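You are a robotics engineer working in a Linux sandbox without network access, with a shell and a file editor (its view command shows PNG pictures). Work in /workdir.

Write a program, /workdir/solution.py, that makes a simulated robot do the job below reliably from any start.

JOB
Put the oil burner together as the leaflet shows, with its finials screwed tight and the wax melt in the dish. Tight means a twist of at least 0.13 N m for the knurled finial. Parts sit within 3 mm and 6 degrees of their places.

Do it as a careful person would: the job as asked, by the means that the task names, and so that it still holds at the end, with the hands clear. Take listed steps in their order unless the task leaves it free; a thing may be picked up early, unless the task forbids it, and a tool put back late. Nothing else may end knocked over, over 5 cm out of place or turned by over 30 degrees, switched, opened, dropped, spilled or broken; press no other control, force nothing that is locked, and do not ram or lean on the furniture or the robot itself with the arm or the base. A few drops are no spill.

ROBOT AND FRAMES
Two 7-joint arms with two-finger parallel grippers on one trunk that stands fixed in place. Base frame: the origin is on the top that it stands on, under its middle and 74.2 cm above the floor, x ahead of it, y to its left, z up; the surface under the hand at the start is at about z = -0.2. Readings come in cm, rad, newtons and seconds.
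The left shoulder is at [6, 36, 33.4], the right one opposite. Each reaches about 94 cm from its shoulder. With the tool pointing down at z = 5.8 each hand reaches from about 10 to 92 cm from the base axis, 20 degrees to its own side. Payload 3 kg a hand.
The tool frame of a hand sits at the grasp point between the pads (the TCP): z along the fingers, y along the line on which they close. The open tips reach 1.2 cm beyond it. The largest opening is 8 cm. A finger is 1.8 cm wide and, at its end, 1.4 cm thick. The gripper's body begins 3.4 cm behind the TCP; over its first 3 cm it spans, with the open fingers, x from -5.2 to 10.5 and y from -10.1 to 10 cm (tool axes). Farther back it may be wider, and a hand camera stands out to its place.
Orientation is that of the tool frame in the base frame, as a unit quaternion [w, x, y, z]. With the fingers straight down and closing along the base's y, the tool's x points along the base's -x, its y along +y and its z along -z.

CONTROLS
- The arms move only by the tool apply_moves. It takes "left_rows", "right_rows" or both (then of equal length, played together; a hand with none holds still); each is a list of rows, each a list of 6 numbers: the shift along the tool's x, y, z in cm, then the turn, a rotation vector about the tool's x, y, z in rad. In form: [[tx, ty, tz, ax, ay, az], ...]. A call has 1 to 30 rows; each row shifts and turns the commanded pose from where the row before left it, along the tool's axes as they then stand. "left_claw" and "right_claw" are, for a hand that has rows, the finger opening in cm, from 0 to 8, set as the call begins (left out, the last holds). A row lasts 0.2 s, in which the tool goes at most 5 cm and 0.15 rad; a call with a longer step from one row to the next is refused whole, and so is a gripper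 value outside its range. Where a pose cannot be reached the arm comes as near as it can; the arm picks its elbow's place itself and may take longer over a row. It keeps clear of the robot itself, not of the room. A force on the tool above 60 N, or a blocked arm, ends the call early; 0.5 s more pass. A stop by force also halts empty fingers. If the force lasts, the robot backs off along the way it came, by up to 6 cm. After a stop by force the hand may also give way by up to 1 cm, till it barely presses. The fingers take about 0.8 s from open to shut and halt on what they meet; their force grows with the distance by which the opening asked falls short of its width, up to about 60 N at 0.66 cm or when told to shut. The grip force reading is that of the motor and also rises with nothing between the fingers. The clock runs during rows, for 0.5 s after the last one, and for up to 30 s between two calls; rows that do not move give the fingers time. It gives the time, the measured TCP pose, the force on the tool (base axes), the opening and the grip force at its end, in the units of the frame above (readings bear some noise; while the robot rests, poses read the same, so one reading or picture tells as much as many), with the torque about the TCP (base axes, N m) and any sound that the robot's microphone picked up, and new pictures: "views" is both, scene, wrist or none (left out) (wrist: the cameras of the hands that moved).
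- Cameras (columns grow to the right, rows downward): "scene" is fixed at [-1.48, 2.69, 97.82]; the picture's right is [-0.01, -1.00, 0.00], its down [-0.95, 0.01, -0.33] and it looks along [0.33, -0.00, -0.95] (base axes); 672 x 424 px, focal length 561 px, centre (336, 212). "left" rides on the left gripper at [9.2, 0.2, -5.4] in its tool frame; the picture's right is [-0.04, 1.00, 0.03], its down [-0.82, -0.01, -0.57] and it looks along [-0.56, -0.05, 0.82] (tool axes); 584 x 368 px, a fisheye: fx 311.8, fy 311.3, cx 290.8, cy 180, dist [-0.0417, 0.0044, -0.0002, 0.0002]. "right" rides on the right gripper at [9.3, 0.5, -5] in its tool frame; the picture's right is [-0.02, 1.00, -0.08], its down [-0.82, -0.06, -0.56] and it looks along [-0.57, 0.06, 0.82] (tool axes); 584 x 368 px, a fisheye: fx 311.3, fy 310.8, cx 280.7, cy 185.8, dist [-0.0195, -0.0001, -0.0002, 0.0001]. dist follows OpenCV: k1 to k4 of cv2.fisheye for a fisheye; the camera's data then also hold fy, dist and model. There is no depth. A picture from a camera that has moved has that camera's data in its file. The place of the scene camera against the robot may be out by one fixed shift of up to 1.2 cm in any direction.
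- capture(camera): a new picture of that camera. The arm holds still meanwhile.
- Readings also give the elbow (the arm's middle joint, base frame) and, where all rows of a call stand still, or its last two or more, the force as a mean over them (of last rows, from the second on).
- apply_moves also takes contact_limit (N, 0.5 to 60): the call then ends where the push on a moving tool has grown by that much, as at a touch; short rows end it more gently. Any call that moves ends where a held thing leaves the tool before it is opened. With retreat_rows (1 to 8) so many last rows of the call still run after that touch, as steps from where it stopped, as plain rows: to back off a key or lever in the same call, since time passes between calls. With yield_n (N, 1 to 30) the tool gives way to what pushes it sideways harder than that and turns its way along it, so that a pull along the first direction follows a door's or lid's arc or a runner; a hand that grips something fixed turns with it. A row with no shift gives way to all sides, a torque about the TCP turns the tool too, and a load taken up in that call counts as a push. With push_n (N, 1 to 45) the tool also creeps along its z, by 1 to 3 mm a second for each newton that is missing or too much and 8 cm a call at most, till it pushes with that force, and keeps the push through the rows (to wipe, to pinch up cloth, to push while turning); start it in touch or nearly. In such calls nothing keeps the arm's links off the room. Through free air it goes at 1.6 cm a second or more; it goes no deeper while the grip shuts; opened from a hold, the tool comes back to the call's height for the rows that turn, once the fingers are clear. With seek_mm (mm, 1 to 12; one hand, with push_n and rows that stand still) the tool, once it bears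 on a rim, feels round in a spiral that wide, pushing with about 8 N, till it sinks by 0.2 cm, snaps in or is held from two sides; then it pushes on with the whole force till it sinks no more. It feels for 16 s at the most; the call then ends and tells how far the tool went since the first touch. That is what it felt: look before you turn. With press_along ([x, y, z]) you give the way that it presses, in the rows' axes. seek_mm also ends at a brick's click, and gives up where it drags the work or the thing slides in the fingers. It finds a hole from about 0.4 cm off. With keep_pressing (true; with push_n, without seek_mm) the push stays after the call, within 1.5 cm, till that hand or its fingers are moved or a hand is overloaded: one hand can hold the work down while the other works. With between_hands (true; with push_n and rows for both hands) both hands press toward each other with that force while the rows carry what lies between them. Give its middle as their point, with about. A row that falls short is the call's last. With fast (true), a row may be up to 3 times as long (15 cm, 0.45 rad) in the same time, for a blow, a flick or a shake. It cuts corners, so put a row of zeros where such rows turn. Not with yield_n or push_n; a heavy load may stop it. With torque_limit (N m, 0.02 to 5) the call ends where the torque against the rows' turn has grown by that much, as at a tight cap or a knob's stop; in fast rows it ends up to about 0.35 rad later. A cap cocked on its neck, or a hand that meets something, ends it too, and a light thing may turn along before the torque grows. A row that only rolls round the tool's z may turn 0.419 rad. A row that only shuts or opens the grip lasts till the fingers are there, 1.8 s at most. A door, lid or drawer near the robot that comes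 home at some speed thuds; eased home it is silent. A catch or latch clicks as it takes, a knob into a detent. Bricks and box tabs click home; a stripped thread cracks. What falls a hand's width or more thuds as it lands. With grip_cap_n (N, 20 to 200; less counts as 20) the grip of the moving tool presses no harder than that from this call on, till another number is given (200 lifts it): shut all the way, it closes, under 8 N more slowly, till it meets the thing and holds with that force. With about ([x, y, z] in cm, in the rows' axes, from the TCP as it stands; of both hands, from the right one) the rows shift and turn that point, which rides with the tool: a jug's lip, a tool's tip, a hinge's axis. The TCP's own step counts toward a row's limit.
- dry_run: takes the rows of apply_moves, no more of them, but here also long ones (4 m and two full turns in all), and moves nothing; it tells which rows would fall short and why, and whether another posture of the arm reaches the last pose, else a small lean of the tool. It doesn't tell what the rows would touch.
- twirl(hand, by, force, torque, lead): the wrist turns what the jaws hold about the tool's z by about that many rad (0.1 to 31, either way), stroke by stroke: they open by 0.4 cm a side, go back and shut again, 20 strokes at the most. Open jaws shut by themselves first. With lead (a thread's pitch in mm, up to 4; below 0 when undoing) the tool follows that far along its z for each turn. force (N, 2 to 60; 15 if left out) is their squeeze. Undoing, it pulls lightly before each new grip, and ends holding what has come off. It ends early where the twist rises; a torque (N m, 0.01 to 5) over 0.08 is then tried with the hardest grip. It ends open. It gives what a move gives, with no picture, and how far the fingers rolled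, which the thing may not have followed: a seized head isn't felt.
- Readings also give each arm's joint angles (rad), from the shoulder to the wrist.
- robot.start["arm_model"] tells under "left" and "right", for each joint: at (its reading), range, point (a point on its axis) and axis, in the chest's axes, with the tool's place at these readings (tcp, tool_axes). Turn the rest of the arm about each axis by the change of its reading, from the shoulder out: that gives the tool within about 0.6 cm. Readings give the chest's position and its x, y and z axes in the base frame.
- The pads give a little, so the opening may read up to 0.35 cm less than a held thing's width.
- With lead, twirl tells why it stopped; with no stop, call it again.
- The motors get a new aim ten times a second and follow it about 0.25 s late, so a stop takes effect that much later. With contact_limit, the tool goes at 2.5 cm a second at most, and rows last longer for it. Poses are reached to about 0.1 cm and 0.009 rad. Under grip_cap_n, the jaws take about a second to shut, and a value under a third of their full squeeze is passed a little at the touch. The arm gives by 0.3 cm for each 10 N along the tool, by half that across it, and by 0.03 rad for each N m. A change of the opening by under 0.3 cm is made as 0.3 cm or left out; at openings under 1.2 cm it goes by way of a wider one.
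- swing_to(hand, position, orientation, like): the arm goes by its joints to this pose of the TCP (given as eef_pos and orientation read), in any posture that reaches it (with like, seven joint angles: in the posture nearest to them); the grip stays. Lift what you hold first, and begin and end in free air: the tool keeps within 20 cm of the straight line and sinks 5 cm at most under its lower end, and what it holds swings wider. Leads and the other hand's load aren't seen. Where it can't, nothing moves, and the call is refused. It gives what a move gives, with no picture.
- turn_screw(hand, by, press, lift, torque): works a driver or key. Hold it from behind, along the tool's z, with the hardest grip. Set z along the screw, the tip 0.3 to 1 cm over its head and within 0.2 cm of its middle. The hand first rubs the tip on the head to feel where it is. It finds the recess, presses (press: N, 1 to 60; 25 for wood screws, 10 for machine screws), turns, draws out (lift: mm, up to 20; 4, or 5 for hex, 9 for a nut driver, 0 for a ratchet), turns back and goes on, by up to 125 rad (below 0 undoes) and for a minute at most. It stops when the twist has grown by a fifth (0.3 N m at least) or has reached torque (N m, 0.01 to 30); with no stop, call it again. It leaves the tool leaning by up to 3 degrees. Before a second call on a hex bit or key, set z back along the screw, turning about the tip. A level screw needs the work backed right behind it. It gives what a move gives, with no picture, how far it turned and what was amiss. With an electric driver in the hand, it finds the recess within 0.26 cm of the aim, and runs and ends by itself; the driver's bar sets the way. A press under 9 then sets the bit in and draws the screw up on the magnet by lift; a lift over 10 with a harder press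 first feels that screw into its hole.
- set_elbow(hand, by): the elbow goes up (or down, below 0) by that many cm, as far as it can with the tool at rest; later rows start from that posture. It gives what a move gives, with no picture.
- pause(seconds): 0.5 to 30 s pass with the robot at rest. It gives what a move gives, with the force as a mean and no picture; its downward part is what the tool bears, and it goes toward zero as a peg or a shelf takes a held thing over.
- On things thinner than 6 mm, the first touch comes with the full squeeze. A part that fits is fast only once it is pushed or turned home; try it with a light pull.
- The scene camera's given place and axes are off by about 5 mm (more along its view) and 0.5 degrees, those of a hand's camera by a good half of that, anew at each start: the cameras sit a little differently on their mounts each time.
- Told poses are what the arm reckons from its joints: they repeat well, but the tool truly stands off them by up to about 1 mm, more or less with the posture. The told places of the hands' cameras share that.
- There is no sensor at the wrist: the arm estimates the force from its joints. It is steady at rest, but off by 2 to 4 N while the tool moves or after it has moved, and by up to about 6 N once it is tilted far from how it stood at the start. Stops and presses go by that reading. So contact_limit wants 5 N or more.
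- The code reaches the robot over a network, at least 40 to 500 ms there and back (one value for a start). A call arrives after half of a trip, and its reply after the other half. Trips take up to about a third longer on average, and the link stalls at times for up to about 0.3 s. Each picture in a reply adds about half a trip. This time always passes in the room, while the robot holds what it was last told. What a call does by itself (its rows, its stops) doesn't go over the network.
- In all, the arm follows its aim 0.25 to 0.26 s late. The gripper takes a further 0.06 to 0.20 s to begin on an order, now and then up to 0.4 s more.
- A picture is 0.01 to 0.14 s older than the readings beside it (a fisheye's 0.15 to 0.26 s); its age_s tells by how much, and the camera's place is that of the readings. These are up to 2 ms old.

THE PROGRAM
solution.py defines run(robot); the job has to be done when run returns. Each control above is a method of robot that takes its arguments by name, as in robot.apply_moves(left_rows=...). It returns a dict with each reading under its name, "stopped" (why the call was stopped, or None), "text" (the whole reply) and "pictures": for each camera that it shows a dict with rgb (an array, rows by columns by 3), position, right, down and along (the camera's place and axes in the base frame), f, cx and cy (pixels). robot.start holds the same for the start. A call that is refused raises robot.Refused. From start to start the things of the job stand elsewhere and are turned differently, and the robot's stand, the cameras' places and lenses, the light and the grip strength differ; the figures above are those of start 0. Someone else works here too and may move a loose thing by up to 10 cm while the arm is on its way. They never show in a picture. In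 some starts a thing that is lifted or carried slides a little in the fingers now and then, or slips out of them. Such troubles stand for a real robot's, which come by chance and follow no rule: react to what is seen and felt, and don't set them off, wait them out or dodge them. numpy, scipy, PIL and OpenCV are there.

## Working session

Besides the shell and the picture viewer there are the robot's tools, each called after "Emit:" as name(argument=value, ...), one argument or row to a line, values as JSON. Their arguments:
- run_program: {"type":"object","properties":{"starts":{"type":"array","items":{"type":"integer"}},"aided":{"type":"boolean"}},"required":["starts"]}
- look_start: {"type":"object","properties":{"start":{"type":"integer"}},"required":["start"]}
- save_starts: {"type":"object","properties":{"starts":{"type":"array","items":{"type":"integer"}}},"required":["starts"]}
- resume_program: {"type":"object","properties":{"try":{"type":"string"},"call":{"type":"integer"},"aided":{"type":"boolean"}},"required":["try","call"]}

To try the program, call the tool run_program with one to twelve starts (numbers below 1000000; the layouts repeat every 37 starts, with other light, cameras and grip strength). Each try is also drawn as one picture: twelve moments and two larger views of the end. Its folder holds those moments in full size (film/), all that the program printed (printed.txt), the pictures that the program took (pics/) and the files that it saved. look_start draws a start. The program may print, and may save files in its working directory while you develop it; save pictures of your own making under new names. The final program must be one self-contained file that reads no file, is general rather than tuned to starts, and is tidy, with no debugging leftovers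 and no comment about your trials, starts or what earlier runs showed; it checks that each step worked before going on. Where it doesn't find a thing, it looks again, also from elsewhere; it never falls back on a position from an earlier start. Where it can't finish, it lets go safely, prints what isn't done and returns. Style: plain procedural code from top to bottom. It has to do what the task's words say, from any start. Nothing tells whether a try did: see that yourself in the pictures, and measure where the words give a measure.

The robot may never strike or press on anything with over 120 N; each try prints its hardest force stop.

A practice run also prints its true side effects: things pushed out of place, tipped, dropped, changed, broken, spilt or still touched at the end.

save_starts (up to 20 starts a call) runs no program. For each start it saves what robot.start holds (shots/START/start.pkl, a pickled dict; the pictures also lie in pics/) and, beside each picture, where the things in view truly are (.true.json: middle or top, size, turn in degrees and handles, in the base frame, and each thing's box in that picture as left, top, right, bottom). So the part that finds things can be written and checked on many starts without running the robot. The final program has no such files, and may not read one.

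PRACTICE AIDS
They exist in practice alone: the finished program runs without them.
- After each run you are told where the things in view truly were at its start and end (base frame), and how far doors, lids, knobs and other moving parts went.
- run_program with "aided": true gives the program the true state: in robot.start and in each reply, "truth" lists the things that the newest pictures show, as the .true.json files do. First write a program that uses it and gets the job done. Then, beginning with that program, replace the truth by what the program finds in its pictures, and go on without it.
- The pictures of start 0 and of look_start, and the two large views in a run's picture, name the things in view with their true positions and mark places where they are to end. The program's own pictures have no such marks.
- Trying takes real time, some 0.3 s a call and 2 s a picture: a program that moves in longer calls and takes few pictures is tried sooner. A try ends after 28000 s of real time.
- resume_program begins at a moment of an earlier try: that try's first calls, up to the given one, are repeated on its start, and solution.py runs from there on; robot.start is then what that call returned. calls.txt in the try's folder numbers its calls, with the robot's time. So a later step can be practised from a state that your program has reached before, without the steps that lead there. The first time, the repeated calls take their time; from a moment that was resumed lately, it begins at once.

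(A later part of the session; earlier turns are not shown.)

View /workdir/v/a.png

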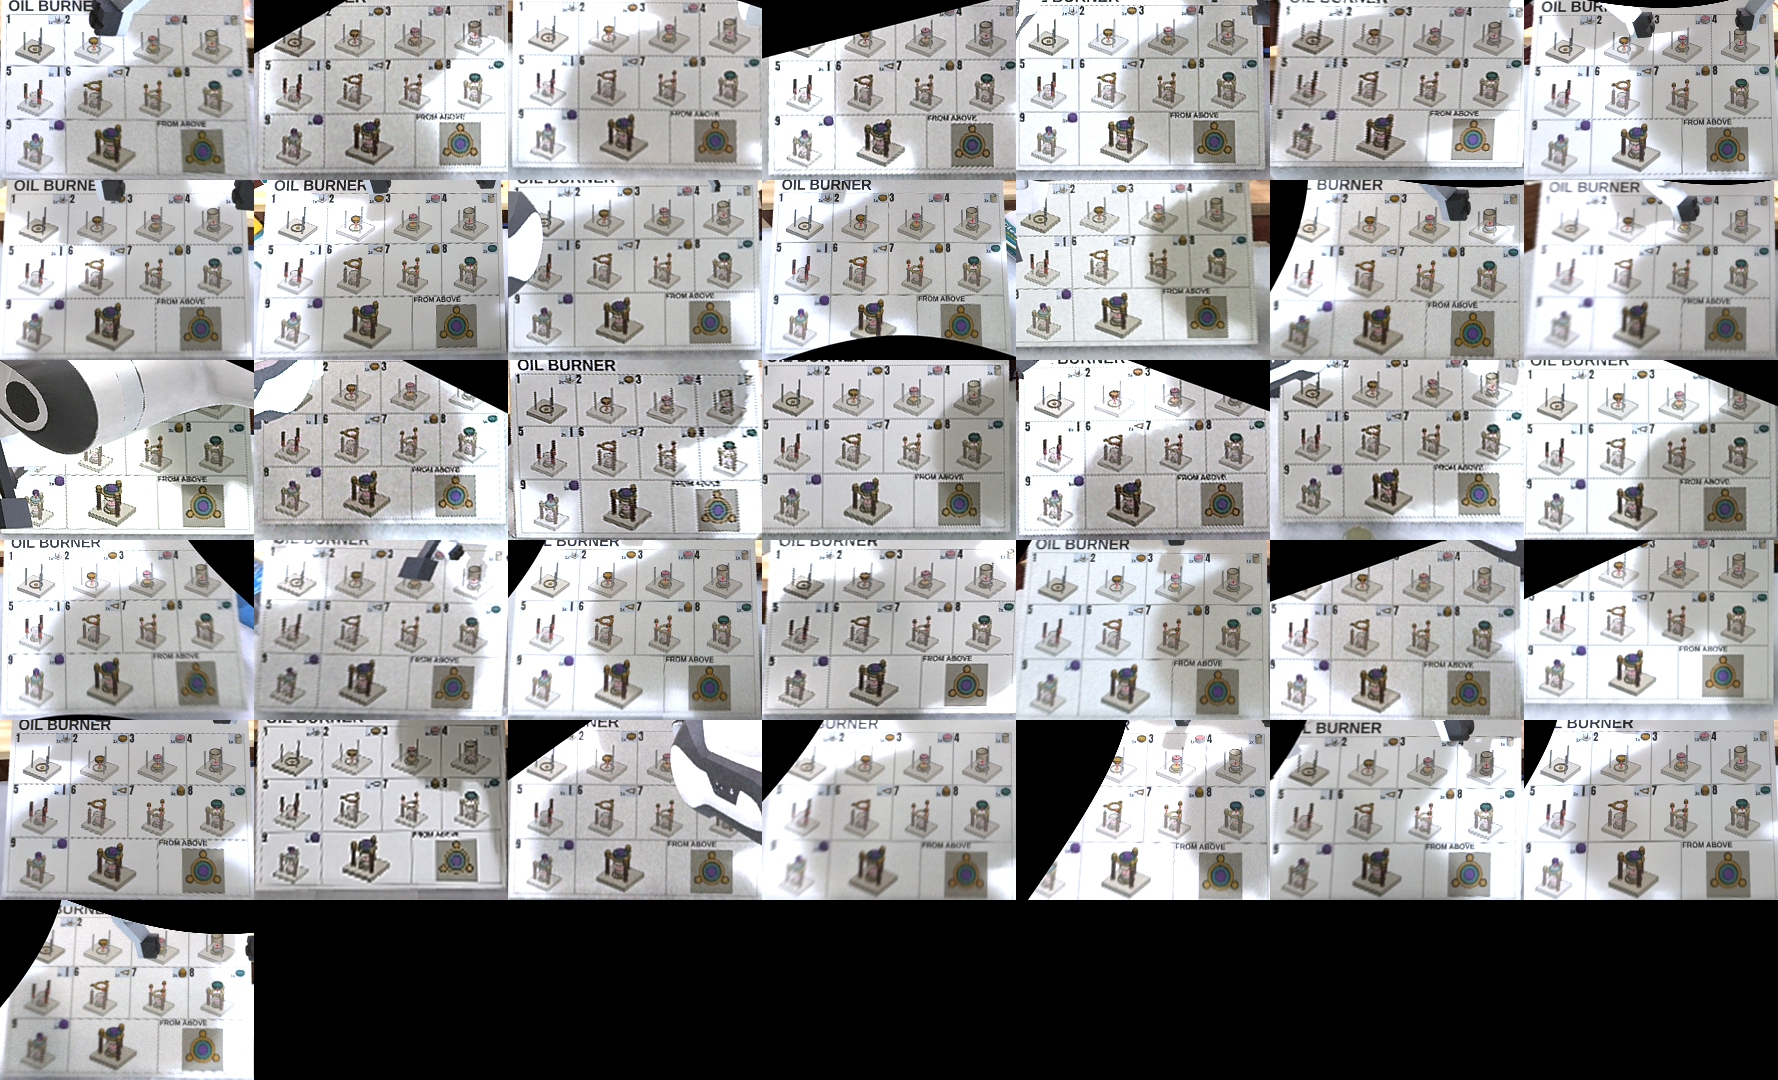

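Emit:
run_program(
  starts=[0,8,13,18,21,24,30,33,52,56],
  aided=true,
)

```text
start 0: the program ran to its end; ended at 88 s after 60 calls; force stops 0; side effects: none; picture: runs/012_start0/film.png
truly, at the start (base frame, cm): candle cup middle [25.7, -12.8, 1.5], turned -102.0 degrees; pink tea light middle [12.2, -11.7, 0.6], turned 45.0 degrees; glass wind shield middle [40.2, 13.8, 3.3], turned 165.0 degrees; brass dish ring middle [36.6, 24.3, 1.8], turned 89.0 degrees; wooden column middle [24.7, 17.7, 4.2], turned -57.0 degrees; wooden column middle [24.5, 23.3, 4.2], turned 152.0 degrees; wooden column middle [25.5, 26.8, 4.2], turned -128.0 degrees; ceramic dish middle [40.9, -31.4, 0.8], turned -69.0 degrees; lavender wax melt middle [27.0, -22.8, 1.5], turned -121.0 degrees; knurled finial middle [47.2, -14.4, 1.2], turned -7.0 degrees; knurled finial middle [40.8, -7.5, 1.7], turned -60.0 degrees; knurled finial middle [9.0, -21.7, 0.8], turned 62.0 degrees; oil burner leaflet middle [60.3, 9.4, 13.0], turned -88.0 degrees; clothes peg middle [86.8, -24.9, 11.3], turned 140.0 degrees; clothes peg jaw middle [87.5, -24.3, 11.3], turned to -0.0 degrees (shut 0.0, open 21.0); laundry detergent middle [61.0, -42.7, 14.1], turned 69.0 degrees
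truly, at the end (base frame, cm): candle cup middle [25.7, -12.8, 1.5], turned -102.0 degrees; pink tea light middle [12.2, -11.7, 0.6], turned 45.0 degrees; glass wind shield middle [40.2, 13.8, 3.3], turned 165.0 degrees; brass dish ring middle [36.6, 24.3, 1.8], turned 89.0 degrees; wooden column middle [24.7, 17.7, 4.2], turned -57.0 degrees; wooden column middle [24.5, 23.3, 4.2], turned 152.0 degrees; wooden column middle [25.5, 26.8, 4.2], turned -128.0 degrees; ceramic dish middle [40.9, -31.4, 0.8], turned -69.0 degrees; lavender wax melt middle [27.0, -22.8, 1.5], turned -121.0 degrees; knurled finial middle [47.2, -14.4, 1.2], turned -7.0 degrees; knurled finial middle [40.8, -7.5, 1.7], turned -60.0 degrees; knurled finial middle [9.0, -21.7, 0.8], turned 62.0 degrees; wrapped toilet roll middle [28.6, -42.3, 4.8], turned -170.0 degrees; laundry detergent middle [61.0, -42.7, 14.1], turned 69.0 degrees; green work board middle [32.6, 5.2, 0.9], turned -87.0 degrees; marble burner base middle [29.2, 5.0, 5.7], turned -87.0 degrees
truly, parts that move: clothes peg jaw turns from 0 (shut) to 21 (open) degrees: -0 at the start, -0 to -0 on the way, -0 at the end

start 8: the program ran to its end; ended at 85 s after 56 calls; force stops 0; side effects: none; picture: runs/012_start8/film.png
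truly, at the start (base frame, cm): candle cup middle [26.8, -8.7, 1.4], turned -54.0 degrees; pink tea light middle [10.1, -11.1, 0.5], turned 153.0 degrees; glass wind shield middle [30.1, -31.9, 2.3], turned 78.0 degrees; brass dish ring middle [36.1, 24.0, 1.7], turned -98.0 degrees; wooden column middle [23.7, 18.0, 4.2], turned 126.0 degrees; wooden column middle [22.8, 24.2, 4.2], turned 84.0 degrees; wooden column middle [25.7, 29.0, 4.2], turned -59.0 degrees; ceramic dish middle [29.1, -18.4, 1.6], turned 87.0 degrees; lavender wax melt middle [33.0, -11.2, 1.4], turned -52.0 degrees; knurled finial middle [35.5, -4.5, 1.6], turned -93.0 degrees; knurled finial middle [21.0, -29.1, 0.7], turned -124.0 degrees; knurled finial middle [16.1, -23.7, 1.6], turned -148.0 degrees; oil burner leaflet middle [55.8, -0.4, 12.9], turned -94.0 degrees; blue t-shirt middle [44.4, 50.7, 2.5], its own corners (two of the hem, then the upper outer ends) [[38.3, 52.8, -0.2], [40.6, 44.0, -0.2], [43.5, 41.1, -0.2], [40.5, 59.1, -0.2]], the middle of its top edge [54.3, 48.0, -0.1], 20% lying open; deodorant can middle [62.4, 32.9, 8.0], turned -146.0 degrees; hand soap dispenser middle [21.5, 51.2, 8.6], turned 157.0 degrees
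truly, at the end (base frame, cm): candle cup middle [26.8, -8.7, 1.4], turned -54.0 degrees; pink tea light middle [10.1, -11.1, 0.5], turned 153.0 degrees; glass wind shield middle [30.1, -31.9, 2.3], turned 78.0 degrees; brass dish ring middle [36.1, 24.0, 1.7], turned -98.0 degrees; wooden column middle [23.7, 18.0, 4.2], turned 126.0 degrees; wooden column middle [22.8, 24.2, 4.2], turned 84.0 degrees; wooden column middle [25.7, 29.0, 4.2], turned -59.0 degrees; ceramic dish middle [29.1, -18.4, 1.6], turned 87.0 degrees; lavender wax melt middle [33.0, -11.2, 1.4], turned -52.0 degrees; knurled finial middle [35.5, -4.5, 1.6], turned -93.0 degrees; knurled finial middle [21.0, -29.1, 0.7], turned -124.0 degrees; knurled finial middle [16.1, -23.7, 1.6], turned -148.0 degrees; laundry detergent middle [51.5, -42.6, 14.0], turned -15.0 degrees; marble burner base middle [26.8, 4.7, 5.6], turned -93.0 degrees; green work board middle [30.2, 4.5, 0.8], turned -93.0 degrees; oil burner leaflet middle [55.8, -0.4, 12.9], turned -94.0 degrees
truly, parts that move: spray bottle trigger turns from 0 (shut) to 20 (open) degrees: -0 at the start, -0 to -0 on the way, -0 at the end

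start 13: the program ran to its end; ended at 113 s after 56 calls; force stops 0; side effects: none; picture: runs/012_start13/film.png
truly, at the start (base frame, cm): candle cup middle [8.0, -4.4, 0.1], turned -86.0 degrees; pink tea light middle [24.9, -16.2, 0.9], turned 175.0 degrees; glass wind shield middle [42.7, -15.2, 2.8], turned -108.0 degrees; brass dish ring middle [42.6, 23.8, 1.3], turned -87.0 degrees; wooden column middle [29.5, 18.5, 3.8], turned -115.0 degrees; wooden column middle [28.8, 25.1, 3.8], turned -30.0 degrees; wooden column middle [31.9, 31.0, 3.8], turned 93.0 degrees; ceramic dish middle [22.9, -33.0, 0.3], turned -177.0 degrees; lavender wax melt middle [43.8, 0.6, 1.0], turned 165.0 degrees; knurled finial middle [14.0, -19.7, 0.3], turned -65.0 degrees; knurled finial middle [39.2, -29.8, 0.3], turned 139.0 degrees; knurled finial middle [39.6, -19.3, 1.2], turned -156.0 degrees; oil burner leaflet middle [61.7, 4.3, 12.5], turned -94.0 degrees; blue t-shirt middle [52.1, 49.7, 2.0], its own corners (two of the hem, then the upper outer ends) [[46.1, 52.1, -0.6], [47.9, 43.2, -0.6], [50.6, 40.1, -0.7], [48.7, 58.3, -0.7]], the middle of its top edge [61.8, 46.5, -0.6], 20% lying open; green work board middle [35.5, 4.3, 0.4], turned -96.0 degrees; marble burner base middle [32.0, 4.7, 5.3], turned -96.0 degrees
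truly, at the end (base frame, cm): candle cup middle [8.0, -4.4, 0.1], turned -86.0 degrees; pink tea light middle [24.9, -16.2, 0.9], turned 175.0 degrees; glass wind shield middle [42.7, -15.2, 2.8], turned -108.0 degrees; brass dish ring middle [42.6, 23.8, 1.3], turned -87.0 degrees; wooden column middle [29.5, 18.5, 3.8], turned -115.0 degrees; wooden column middle [28.8, 25.1, 3.8], turned -30.0 degrees; wooden column middle [31.9, 31.0, 3.8], turned 93.0 degrees; ceramic dish middle [22.9, -33.0, 0.3], turned -177.0 degrees; lavender wax melt middle [43.8, 0.6, 1.0], turned 165.0 degrees; knurled finial middle [14.0, -19.7, 0.3], turned -65.0 degrees; knurled finial middle [39.2, -29.8, 0.3], turned 139.0 degrees; knurled finial middle [39.6, -19.3, 1.2], turned -156.0 degrees; wrapped toilet roll middle [62.8, -40.0, 4.2], turned 23.0 degrees; green work board middle [35.5, 4.3, 0.4], turned -96.0 degrees; marble burner base middle [32.0, 4.7, 5.3], turned -96.0 degrees; oil burner leaflet middle [61.7, 4.3, 12.5], turned -94.0 degrees
truly, parts that move: clothes peg jaw turns from 0 (shut) to 21 (open) degrees: -0 at the start, -0 to -0 on the way, -0 at the end

start 18: the program ran to its end; ended at 79 s after 54 calls; force stops 0; side effects: none; picture: runs/012_start18/film.png
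truly, at the start (base frame, cm): candle cup middle [31.6, -21.1, 1.5], turned -94.0 degrees; pink tea light middle [14.5, 13.3, 0.6], turned -163.0 degrees; glass wind shield middle [39.8, -11.2, 3.3], turned -41.0 degrees; brass dish ring middle [36.3, 23.8, 1.8], turned 89.0 degrees; wooden column middle [24.4, 17.1, 4.2], turned -65.0 degrees; wooden column middle [25.7, 21.4, 4.2], turned -135.0 degrees; wooden column middle [23.5, 29.3, 4.2], turned -52.0 degrees; ceramic dish middle [20.7, -21.7, 1.6], turned 67.0 degrees; lavender wax melt middle [43.6, -16.6, 1.5], turned -22.0 degrees; knurled finial middle [27.7, -34.4, 0.8], turned 50.0 degrees; knurled finial middle [46.4, -2.3, 0.7], turned -94.0 degrees; knurled finial middle [18.4, -34.3, 0.8], turned -30.0 degrees; oil burner leaflet middle [58.2, 5.6, 13.1], turned -85.0 degrees; spray bottle middle [80.6, 49.5, 24.3], turned -30.0 degrees; wrapped toilet roll middle [51.5, -37.6, 4.8], turned -162.0 degrees; blue t-shirt middle [41.8, 51.8, 2.6], its own corners (two of the hem, then the upper outer ends) [[35.4, 53.4, 0.0], [38.6, 44.8, 0.0], [41.7, 42.2, -0.1], [37.1, 59.9, -0.1]], the middle of its top edge [51.8, 50.1, 0.0], 20% lying open
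truly, at the end (base frame, cm): candle cup middle [31.6, -21.1, 1.5], turned -94.0 degrees; pink tea light middle [14.5, 13.3, 0.6], turned -163.0 degrees; glass wind shield middle [39.8, -11.2, 3.3], turned -41.0 degrees; brass dish ring middle [36.3, 23.8, 1.8], turned 89.0 degrees; wooden column middle [24.4, 17.1, 4.2], turned -65.0 degrees; wooden column middle [25.7, 21.4, 4.2], turned -135.0 degrees; wooden column middle [23.5, 29.3, 4.2], turned -52.0 degrees; ceramic dish middle [20.7, -21.7, 1.6], turned 67.0 degrees; lavender wax melt middle [43.6, -16.6, 1.5], turned -22.0 degrees; knurled finial middle [27.7, -34.4, 0.8], turned 50.0 degrees; knurled finial middle [46.4, -2.3, 0.7], turned -94.0 degrees; knurled finial middle [18.4, -34.3, 0.8], turned -30.0 degrees; sealed shampoo bottle middle [32.8, -46.8, 7.6], turned 150.0 degrees; marble burner base middle [28.6, 4.4, 5.6], turned -88.0 degrees; green work board middle [31.9, 4.5, 0.9], turned -88.0 degrees; wrapped toilet roll middle [51.5, -37.6, 4.8], turned -162.0 degrees
truly, parts that move: clothes peg jaw turns from 0 (shut) to 21 (open) degrees: -0 at the start, -0 to -0 on the way, -0 at the end

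start 21: the program ran to its end; ended at 116 s after 60 calls; force stops 0; side effects: none; picture: runs/012_start21/film.png
truly, at the start (base frame, cm): candle cup middle [28.6, -19.0, 1.3], turned -149.0 degrees; pink tea light middle [18.6, -19.8, 1.1], turned -159.0 degrees; glass wind shield middle [38.6, -11.1, 3.1], turned 1.0 degrees; brass dish ring middle [39.2, 15.2, 1.6], turned 69.0 degrees; wooden column middle [26.6, 10.4, 4.0], turned -175.0 degrees; wooden column middle [27.7, 17.2, 4.0], turned -113.0 degrees; wooden column middle [28.5, 19.8, 4.0], turned -171.0 degrees; ceramic dish middle [40.2, 3.2, 1.5], turned -67.0 degrees; lavender wax melt middle [40.5, -30.4, 1.3], turned 163.0 degrees; knurled finial middle [28.9, -27.4, 1.5], turned 165.0 degrees; knurled finial middle [43.4, -24.0, 1.5], turned 89.0 degrees; knurled finial middle [33.0, -39.8, 0.7], turned 48.0 degrees; wash powder box middle [57.3, -46.3, 8.1], turned -57.0 degrees; oil burner leaflet middle [58.0, -0.8, 12.9], turned -95.0 degrees; spray bottle middle [85.4, 27.3, 24.1], turned -110.0 degrees; clothes peg jaw middle [82.9, -40.4, 11.2], turned to -0.0 degrees (shut 0.0, open 21.0)
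truly, at the end (base frame, cm): candle cup middle [28.6, -19.0, 1.3], turned -149.0 degrees; pink tea light middle [18.6, -19.8, 1.1], turned -159.0 degrees; glass wind shield middle [38.6, -11.1, 3.1], turned 1.0 degrees; brass dish ring middle [39.2, 15.2, 1.6], turned 69.0 degrees; wooden column middle [26.6, 10.4, 4.0], turned -175.0 degrees; wooden column middle [27.7, 17.2, 4.0], turned -113.0 degrees; wooden column middle [28.5, 19.8, 4.0], turned -171.0 degrees; ceramic dish middle [40.2, 3.2, 1.5], turned -67.0 degrees; lavender wax melt middle [40.5, -30.4, 1.3], turned 163.0 degrees; knurled finial middle [28.9, -27.4, 1.5], turned 165.0 degrees; knurled finial middle [43.4, -24.0, 1.5], turned 89.0 degrees; knurled finial middle [33.0, -39.8, 0.7], turned 48.0 degrees; light bulb middle [38.4, -51.9, 4.8], turned -127.0 degrees; wash powder box middle [57.3, -46.3, 8.1], turned -57.0 degrees; marble burner base middle [29.5, -2.6, 5.5], turned -94.0 degrees; green work board middle [32.8, -2.8, 0.7], turned -94.0 degrees
truly, parts that move: clothes peg jaw turns from 0 (shut) to 21 (open) degrees: -0 at the start, -0 to -0 on the way, -0 at the end

start 24: the program ran to its end; ended at 92 s after 58 calls; force stops 0; side effects: none; picture: runs/012_start24/film.png
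truly, at the start (base frame, cm): candle cup middle [16.5, -9.0, 0.3], turned 158.0 degrees; pink tea light middle [21.0, -24.8, 0.7], turned -23.0 degrees; glass wind shield middle [34.0, -14.3, 2.9], turned -61.0 degrees; brass dish ring middle [34.1, 17.7, 1.4], turned 108.0 degrees; wooden column middle [23.1, 11.5, 3.9], turned 92.0 degrees; wooden column middle [21.8, 17.8, 3.9], turned -61.0 degrees; wooden column middle [20.0, 21.5, 3.9], turned -84.0 degrees; ceramic dish middle [32.2, -29.4, 1.3], turned 172.0 degrees; lavender wax melt middle [39.3, -6.8, 1.2], turned -4.0 degrees; knurled finial middle [32.4, -35.5, 0.5], turned 14.0 degrees; knurled finial middle [40.1, -34.2, 0.5], turned 29.0 degrees; knurled finial middle [43.2, -2.5, 1.3], turned 23.0 degrees; spray bottle middle [81.8, 38.2, 23.9], turned -89.0 degrees; oil burner leaflet middle [58.6, 1.2, 12.7], turned -82.0 degrees; wash powder box middle [59.1, -42.3, 7.9], turned 20.0 degrees; clothes peg jaw middle [87.1, -30.7, 11.0], turned to -0.0 degrees (shut 0.0, open 21.0)
truly, at the end (base frame, cm): candle cup middle [16.5, -9.0, 0.3], turned 158.0 degrees; pink tea light middle [21.0, -24.8, 0.7], turned -23.0 degrees; glass wind shield middle [34.0, -14.3, 2.9], turned -61.0 degrees; brass dish ring middle [34.1, 17.7, 1.4], turned 108.0 degrees; wooden column middle [23.1, 11.5, 3.9], turned 92.0 degrees; wooden column middle [21.8, 17.8, 3.9], turned -61.0 degrees; wooden column middle [20.0, 21.5, 3.9], turned -84.0 degrees; ceramic dish middle [32.2, -29.4, 1.3], turned 172.0 degrees; lavender wax melt middle [39.3, -6.8, 1.2], turned -4.0 degrees; knurled finial middle [32.4, -35.5, 0.5], turned 14.0 degrees; knurled finial middle [40.1, -34.2, 0.5], turned 29.0 degrees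; knurled finial middle [43.2, -2.5, 1.3], turned 23.0 degrees; wash powder box middle [59.1, -42.3, 7.9], turned 20.0 degrees; marble burner base middle [28.8, -2.3, 5.3], turned -83.0 degrees; green work board middle [32.1, -1.9, 0.5], turned -83.0 degrees; oil burner leaflet middle [58.6, 1.2, 12.7], turned -82.0 degrees
truly, parts that move: clothes peg jaw turns from 0 (shut) to 21 (open) degrees: -0 at the start, -0 to -0 on the way, -0 at the end

start 30: the program ran to its end; ended at 108 s after 56 calls; force stops 0; side effects: none; picture: runs/012_start30/film.png
truly, at the start (base frame, cm): candle cup middle [15.5, -2.1, 0.0], turned -2.0 degrees; pink tea light middle [15.2, 3.7, 0.0], turned 16.0 degrees; glass wind shield middle [16.9, -25.2, 2.2], turned 116.0 degrees; brass dish ring middle [36.0, 19.3, 1.2], turned -94.0 degrees; wooden column middle [23.8, 14.5, 3.6], turned -113.0 degrees; wooden column middle [25.0, 17.5, 3.6], turned 51.0 degrees; wooden column middle [22.3, 24.8, 3.6], turned 108.0 degrees; ceramic dish middle [39.4, -16.3, 1.0], turned 5.0 degrees; lavender wax melt middle [43.4, -1.8, 0.9], turned 64.0 degrees; knurled finial middle [37.0, -25.0, 1.1], turned 37.0 degrees; knurled finial middle [25.1, -33.2, 0.2], turned 44.0 degrees; knurled finial middle [50.1, -25.2, 0.2], turned 135.0 degrees; oil burner leaflet middle [56.7, 2.3, 12.5], turned -90.0 degrees; spray bottle middle [81.0, 42.4, 23.7], turned -40.0 degrees; wash powder box middle [52.7, -43.1, 7.7], turned -6.0 degrees; blue t-shirt middle [42.2, 47.7, 2.0], its own corners (two of the hem, then the upper outer ends) [[35.9, 49.4, -0.6], [38.8, 40.7, -0.6], [41.9, 38.1, -0.7], [37.7, 55.9, -0.7]], the middle of its top edge [52.2, 45.7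, -0.6], 20% lying open
truly, at the end (base frame, cm): candle cup middle [15.5, -2.1, 0.0], turned -2.0 degrees; pink tea light middle [15.2, 3.7, 0.0], turned 16.0 degrees; glass wind shield middle [16.9, -25.2, 2.2], turned 116.0 degrees; brass dish ring middle [36.0, 19.3, 1.2], turned -94.0 degrees; wooden column middle [23.8, 14.5, 3.6], turned -113.0 degrees; wooden column middle [25.0, 17.5, 3.6], turned 51.0 degrees; wooden column middle [22.3, 24.8, 3.6], turned 108.0 degrees; ceramic dish middle [39.4, -16.3, 1.0], turned 5.0 degrees; lavender wax melt middle [43.4, -1.8, 0.9], turned 64.0 degrees; knurled finial middle [37.0, -25.0, 1.1], turned 37.0 degrees; knurled finial middle [25.1, -33.2, 0.2], turned 44.0 degrees; knurled finial middle [50.1, -25.2, 0.2], turned 135.0 degrees; wash powder box middle [52.7, -43.1, 7.7], turned -6.0 degrees; oil burner leaflet middle [56.7, 2.3, 12.5], turned -90.0 degrees; green work board middle [31.2, 0.7, 0.3], turned -89.0 degrees; wrapped toilet roll middle [29.0, -52.0, 4.2], turned 111.0 degrees

start 33: the program ran to its end; ended at 98 s after 56 calls; force stops 0; side effects: none; picture: runs/012_start33/film.png
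truly, at the start (base frame, cm): candle cup middle [11.7, -12.6, 0.2], turned 25.0 degrees; pink tea light middle [27.5, -30.6, 1.0], turned 35.0 degrees; glass wind shield middle [44.1, -24.9, 2.9], turned -100.0 degrees; brass dish ring middle [39.8, 11.8, 1.4], turned 78.0 degrees; wooden column middle [26.5, 7.4, 3.8], turned 145.0 degrees; wooden column middle [26.2, 11.0, 3.8], turned 166.0 degrees; wooden column middle [26.6, 16.1, 3.8], turned 63.0 degrees; ceramic dish middle [44.2, -2.1, 1.2], turned -63.0 degrees; lavender wax melt middle [36.3, -25.8, 1.1], turned -26.0 degrees; knurled finial middle [35.0, -42.8, 0.4], turned 49.0 degrees; knurled finial middle [29.8, -44.3, 0.4], turned -91.0 degrees; knurled finial middle [19.9, -37.4, 0.4], turned -68.0 degrees; oil burner leaflet middle [60.1, -10.7, 12.6], turned -92.0 degrees; spray bottle trigger middle [81.3, 26.7, 32.9], turned to -0.0 degrees (shut 0.0, open 20.0); spray bottle middle [84.6, 25.2, 23.8], turned -25.0 degrees; wrapped toilet roll middle [58.9, -51.4, 4.3], turned 106.0 degrees
truly, at the end (base frame, cm): candle cup middle [11.7, -12.6, 0.2], turned 25.0 degrees; pink tea light middle [27.9, -30.7, 1.0], turned 35.0 degrees; glass wind shield middle [44.4, -25.0, 2.9], turned -100.0 degrees; brass dish ring middle [40.0, 11.7, 1.4], turned 79.0 degrees; wooden column middle [26.7, 7.2, 3.8], turned 145.0 degrees; wooden column middle [26.4, 10.9, 3.8], turned 166.0 degrees; wooden column middle [26.8, 15.9, 3.8], turned 63.0 degrees; ceramic dish middle [44.5, -2.2, 1.2], turned -63.0 degrees; lavender wax melt middle [36.7, -25.9, 1.1], turned -26.0 degrees; knurled finial middle [35.0, -42.8, 0.4], turned 49.0 degrees; knurled finial middle [29.8, -44.3, 0.4], turned -91.0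 degrees; knurled finial middle [19.9, -37.4, 0.4], turned -68.0 degrees; sealed water bottle middle [34.2, -59.4, 10.1], turned 155.0 degrees; wrapped toilet roll middle [58.9, -51.4, 4.3], turned 106.0 degrees; marble burner base middle [31.1, -7.2, 5.3], turned -92.0 degrees; green work board middle [34.5, -7.3, 0.5], turned -92.0 degrees
truly, parts that move: spray bottle trigger turns from 0 (shut) to 20 (open) degrees: -0 at the start, -0 to -0 on the way, -0 at the end

start 52: the program ran to its end; ended at 99 s after 56 calls; force stops 0; side effects: none; picture: runs/012_start52/film.png
truly, at the start (base frame, cm): candle cup middle [26.6, -27.8, 1.3], turned 96.0 degrees; pink tea light middle [14.1, -19.8, 0.4], turned 178.0 degrees; glass wind shield middle [40.1, -48.2, 2.2], turned -38.0 degrees; brass dish ring middle [39.2, 10.5, 1.6], turned 97.0 degrees; wooden column middle [26.3, 4.6, 4.0], turned 54.0 degrees; wooden column middle [26.3, 11.6, 4.0], turned -78.0 degrees; wooden column middle [27.9, 14.4, 4.0], turned -16.0 degrees; ceramic dish middle [16.6, -46.4, 0.5], turned 78.0 degrees; lavender wax melt middle [35.1, -26.5, 1.3], turned 97.0 degrees; knurled finial middle [42.7, -23.8, 1.5], turned -110.0 degrees; knurled finial middle [44.1, -18.9, 1.5], turned 132.0 degrees; knurled finial middle [40.2, -36.1, 1.5], turned 77.0 degrees; oil burner leaflet middle [59.6, -12.3, 12.8], turned -90.0 degrees; blue t-shirt middle [46.6, 37.5, 2.3], its own corners (two of the hem, then the upper outer ends) [[40.4, 39.6, -0.3], [42.9, 30.8, -0.3], [45.8, 27.9, -0.4], [42.6, 46.0, -0.4]], the middle of its top edge [56.5, 35.0, -0.3], 20% lying open; wrapped toilet roll middle [60.6, -49.9, 4.5], turned 132.0 degrees; green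 work board middle [33.0, -8.8, 0.6], turned -93.0 degrees
truly, at the end (base frame, cm): candle cup middle [26.6, -27.8, 1.3], turned 96.0 degrees; pink tea light middle [14.1, -19.8, 0.4], turned 178.0 degrees; glass wind shield middle [40.1, -48.2, 2.2], turned -38.0 degrees; brass dish ring middle [39.2, 10.5, 1.6], turned 97.0 degrees; wooden column middle [26.3, 4.6, 4.0], turned 54.0 degrees; wooden column middle [26.3, 11.6, 4.0], turned -78.0 degrees; wooden column middle [27.9, 14.4, 4.0], turned -16.0 degrees; ceramic dish middle [16.6, -46.4, 0.5], turned 78.0 degrees; lavender wax melt middle [35.1, -26.5, 1.3], turned 97.0 degrees; knurled finial middle [42.7, -23.8, 1.5], turned -110.0 degrees; knurled finial middle [44.1, -18.9, 1.5], turned 132.0 degrees; knurled finial middle [40.2, -36.1, 1.5], turned 77.0 degrees; wrapped toilet roll middle [60.6, -49.9, 4.5], turned 132.0 degrees; spray bottle trigger middle [28.2, 44.2, 22.0], turned to -0.0 degrees (shut 0.0, open 20.0); oil burner leaflet middle [59.6, -12.3, 12.8], turned -90.0 degrees; green work board middle [33.0, -8.8, 0.6], turned -93.0 degrees
truly, parts that move: spray bottle trigger turns from 0 (shut) to 20 (open) degrees: -0 at the start, -0 to -0 on the way, -0 at the end

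start 56: the program ran to its end; ended at 97 s after 56 calls; force stops 0; side effects: none; picture: runs/012_start56/film.png
truly, at the start (base frame, cm): candle cup middle [15.6, -2.4, 0.0], turned -85.0 degrees; pink tea light middle [25.7, -22.6, 0.9], turned 131.0 degrees; glass wind shield middle [43.4, 1.7, 2.8], turned 151.0 degrees; brass dish ring middle [38.1, 10.5, 1.2], turned 88.0 degrees; wooden column middle [24.9, 5.1, 3.8], turned -129.0 degrees; wooden column middle [22.9, 9.1, 3.8], turned 0.0 degrees; wooden column middle [26.3, 14.9, 3.8], turned -46.0 degrees; ceramic dish middle [24.3, -46.4, 0.2], turned 130.0 degrees; lavender wax melt middle [44.3, -44.9, 0.0], turned 58.0 degrees; knurled finial middle [41.8, -23.1, 1.1], turned 127.0 degrees; knurled finial middle [30.0, -37.5, 1.1], turned 17.0 degrees; knurled finial middle [43.7, -15.2, 1.1], turned 73.0 degrees; oil burner leaflet middle [59.5, -5.6, 12.4], turned -87.0 degrees; blue t-shirt middle [43.6, 37.5, 1.9], its own corners (two of the hem, then the upper outer ends) [[37.2, 39.2, -0.7], [40.3, 30.5, -0.7], [43.4, 27.9, -0.8], [39.0, 45.6, -0.8]], the middle of its top edge [53.6, 35.7, -0.7], 20% lying open; green work board middle [33.2, -9.7, 0.3], turned -89.0 degrees; marble burner base middle [29.7, -9.7, 5.2], turned -89.0 degrees
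truly, at the end (base frame, cm): candle cup middle [15.6, -2.4, 0.0], turned -85.0 degrees; pink tea light middle [25.7, -22.6, 0.9], turned 131.0 degrees; glass wind shield middle [43.4, 1.7, 2.8], turned 151.0 degrees; brass dish ring middle [38.1, 10.5, 1.2], turned 88.0 degrees; wooden column middle [24.9, 5.1, 3.8], turned -129.0 degrees; wooden column middle [22.9, 9.1, 3.8], turned 0.0 degrees; wooden column middle [26.3, 14.9, 3.8], turned -46.0 degrees; ceramic dish middle [24.3, -46.4, 0.2], turned 130.0 degrees; lavender wax melt middle [44.3, -44.9, 0.0], turned 58.0 degrees; knurled finial middle [41.8, -23.1, 1.1], turned 127.0 degrees; knurled finial middle [30.0, -37.5, 1.1], turned 17.0 degrees; knurled finial middle [43.7, -15.2, 1.1], turned 73.0 degrees; light bulb middle [58.9, -49.1, 4.3], turned 59.0 degrees; green work board middle [33.2, -9.7, 0.3], turned -89.0 degrees; marble burner base middle [29.7, -9.7, 5.2], turned -89.0 degrees; oil burner leaflet middle [59.5, -5.6, 12.4], turned -87.0 degrees
```

```bash
cd /workdir && ls && ls dev runs | head -120 && cat dev/k.py
```

```text
dev
pics
runs
shots
solution.py
start0
v
dev:
cam0.py
e1.py
e2.py
e3.py
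e4.py
e4h.py
e5.py
e6.py
e7.py
e8.py
fit0.py
fit1.py
k.py
kin0.py
lib0.py
mont.py
truth.py
x0.npy

runs:
003_start0
004_start0
005_start0
006_start0
007_start0
008_start0
009_start0
010_start0
011_start1
011_start10
011_start16
011_start17
011_start2
011_start4
012_start0
012_start13
012_start18
012_start21
012_start24
012_start30
012_start33
012_start52
012_start56
012_start8
import numpy as np, cv2, pickle, time
from scipy.spatial.transform import Rotation as Rot
S = {}
def rot(q): return Rot.from_quat([q[1],q[2],q[3],q[0]]).as_matrix()
def quat(R):
    q=Rot.from_matrix(R).as_quat(); return [float(q[3]),float(q[0]),float(q[1]),float(q[2])]
DOWN=np.diag([-1.,1,-1])
def down(yaw=0., pitch=0., roll=0.):
    return Rot.from_euler('z',yaw,degrees=True).as_matrix()@DOWN@Rot.from_euler('y',pitch,degrees=True).as_matrix()@Rot.from_euler('x',roll,degrees=True).as_matrix()
def note(r):
    for k,v in r.items():
        if k!='pictures': S[k]=v
    return r
def pose(h): return np.array(S[h+'_eef_pos'],float), rot(S[h+'_orientation'])
def rows_to(p,R,p1,R1,step=4.5,turn=0.14):
    rv=Rot.from_matrix(R.T@R1).as_rotvec()
    n=max(1,int(np.ceil(np.linalg.norm(p1-p)/step)),int(np.ceil(np.linalg.norm(rv)/turn)))
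    out=[]
    for i in range(n):
        Ri=R@Rot.from_rotvec(rv*i/n).as_matrix()
        out.append([float(v) for v in np.r_[Ri.T@(p1-p)/n, rv/n]])
    return out
def go(robot,h,p1,R1=None,step=4.5,turn=0.14,claw=None,**kw):
    p,R=pose(h)
    if R1 is None: R1=R
    rows=rows_to(p,R,np.array(p1,float),R1,step,turn)
    if claw is not None: kw[h+'_claw']=claw
    for i in range(0,len(rows),30):
        r=note(robot.apply_moves(**{h+'_rows':rows[i:i+30]},**kw))
        if r['stopped']: break
    return r
def look_from(robot,h,target,dist,yaw,pitch):
    R=down(yaw,pitch)
    cam=np.array([9.25,0.3,-5.2]); al=np.array([-0.565,0,0.825])
    p=np.array(target,float)-R@(cam+al*dist)
    r=go(robot,h,p,R)
    print(h,'want',p.round(2),'got',S[h+'_eef_pos'],S[h+'_joint angles'],S['clock'])
    return note(robot.capture(camera=h))
def find(r,name): return [t for t in r['truth'] if name in t['name']]
ARM={}
def unit(v): return v/np.linalg.norm(v,axis=-1,keepdims=True)
def spin(axis,angle): return Rot.from_rotvec(np.multiply.outer(angle,axis)).as_matrix()
def load_arms(st):
    c=np.array(st['chest position'])
    for h,m in st['arm_model'].items():
        ARM[h]=dict(at=np.array(m['at']),rng=np.array(m['range']),pt=np.array(m['point'])+c,ax=unit(np.array(m['axis'])),tcp=np.array(m['tcp'])+c,R=Rot.from_matrix(np.array(m['tool_axes']).T).as_matrix())
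def fk(h,q):
    a=ARM[h]; q=np.atleast_2d(q); R=np.tile(np.eye(3),(len(q),1,1)); t=np.zeros((len(q),3)); pts=[];axs=[]
    for j in range(7):
        p=R@a['pt'][j]+t; pts.append(p); axs.append(R@a['ax'][j])
        R=R@spin(a['ax'][j],q[:,j]-a['at'][j]); t=p-R@a['pt'][j]
    return R@a['tcp']+t,R@a['R'],np.stack(pts,1),np.stack(axs,1)
def angle_about(w,u,v):
    return np.arctan2(np.cross(u,v)@w,(u*v).sum(-1)-(u@w)*(v@w))
def two_turns(w1,w2,u,v,sign):
    c=w1@w2; n=np.cross(w1,w2)
    a=(v@w1-c*(u@w2))/(1-c*c); b=(u@w2-c*(v@w1))/(1-c*c)
    g=((u*u).sum(-1)-a*a-b*b-2*a*b*c)/(n@n)
    z=np.outer(a,w1)+np.outer(b,w2)+np.outer(sign*np.sqrt(np.abs(g)),n)
    return angle_about(w1,z,v),angle_about(w2,u,z),g>=0
def ik(h,p,R,n=90):
    a=ARM[h]; ax=a['ax']; S_,E,W=a['pt'][0],a['pt'][3],a['pt'][5]
    d7=np.repeat(np.linspace(*a['rng'][6],n),4)-a['at'][6]
    s1=np.tile([1,1,-1,-1],n); s2=np.tile([1,-1,1,-1],n)
    Rt=R@a['R'].T; R6=Rt@spin(ax[6],-d7)
    w=p+Rt@(a['pt'][6]-a['tcp'])+R6@(W-a['pt'][6])
    l1,l2=np.linalg.norm(S_-E),np.linalg.norm(W-E)
    c=(l1*l1+l2*l2-((w-S_)**2).sum(1))/(2*l1*l2); ok=np.abs(c)<1
    b0=angle_about(ax[3],W-E,S_-E)%(2*np.pi)
    d4=b0-np.arccos(np.clip(c,-1,1)); R4=spin(ax[3],d4)
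    d5,d6,k=two_turns(ax[4],ax[5],np.einsum('nji,nj->ni',R6,S_-w),R4.transpose(0,2,1)@(S_-E)+E-W,s1); ok&=k
    R3=R6@(R4@spin(ax[4],d5)@spin(ax[5],d6)).transpose(0,2,1)
    d1,d2,k=two_turns(ax[0],ax[1],np.tile(ax[2],(4*n,1)),R3@ax[2],s2); ok&=k
    d3=angle_about(ax[2],ax[3],(spin(ax[0],d1)@spin(ax[1],d2)).transpose(0,2,1)@R3@ax[3])
    mid=a['rng'].mean(1)
    q=(np.stack([d1,d2,d3,d4,d5,d6,d7],1)+a['at']-mid+np.pi)%(2*np.pi)-np.pi+mid
    return q[ok&(q>a['rng'][:,0]).all(1)&(q<a['rng'][:,1]).all(1)]
def margin(h,q): return np.minimum(q-ARM[h]['rng'][:,0],ARM[h]['rng'][:,1]-q).min(-1)
def swing(robot,h,p,R):
    p=np.array(p,float); q=ik(h,p,R); q0=np.array(S[h+'_joint angles'])
    if not len(q): print('no ik',p); return None
    q=q[np.argmin(np.linalg.norm((q-q0)*[1,1,1,1,.5,.5,.3],axis=1)+0.5*np.abs(q[:,2])+0.2/(margin(h,q)+.02))]
    try: r=note(robot.swing_to(hand=h,position=p.tolist(),orientation=quat(R),like=q.tolist()))
    except robot.Refused as e: print('refused',p,e); return None
    print('swing',(pose(h)[0]-p).round(2),(np.array(S[h+'_joint angles'])-q).round(2),q.round(2),S['clock'],r['stopped'])
    return r
def axes(c): return np.array([c['right'],c['down'],c['along']],float)
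def project(c,P):
    v=(np.asarray(P,float)-c['position'])@axes(c).T
    r=np.maximum(np.hypot(v[...,0],v[...,1]),1e-9); t=np.arctan2(r,v[...,2])
    if 'dist' in c:
        k=c['dist']; t2=t*t; d=t*(1+t2*(k[0]+t2*(k[1]+t2*(k[2]+t2*k[3]))))
    else: d=np.tan(np.minimum(t,1.5))
    return np.stack([c['cx']+c['f']*d*v[...,0]/r,c['cy']+c.get('fy',c['f'])*d*v[...,1]/r],-1)
def virtual(c,target,half,n=300):
    z=unit(np.array(target,float)-c['position']); x=unit(np.cross(z,[0,0,1.])); y=np.cross(z,x)
    g=np.linspace(-half,half,n); P=np.array(target)+g[None,:,None]*x+g[:,None,None]*y
    uv=project(c,P).astype(np.float32)
    return cv2.remap(c['rgb'],uv[...,0],uv[...,1],cv2.INTER_CUBIC)
```

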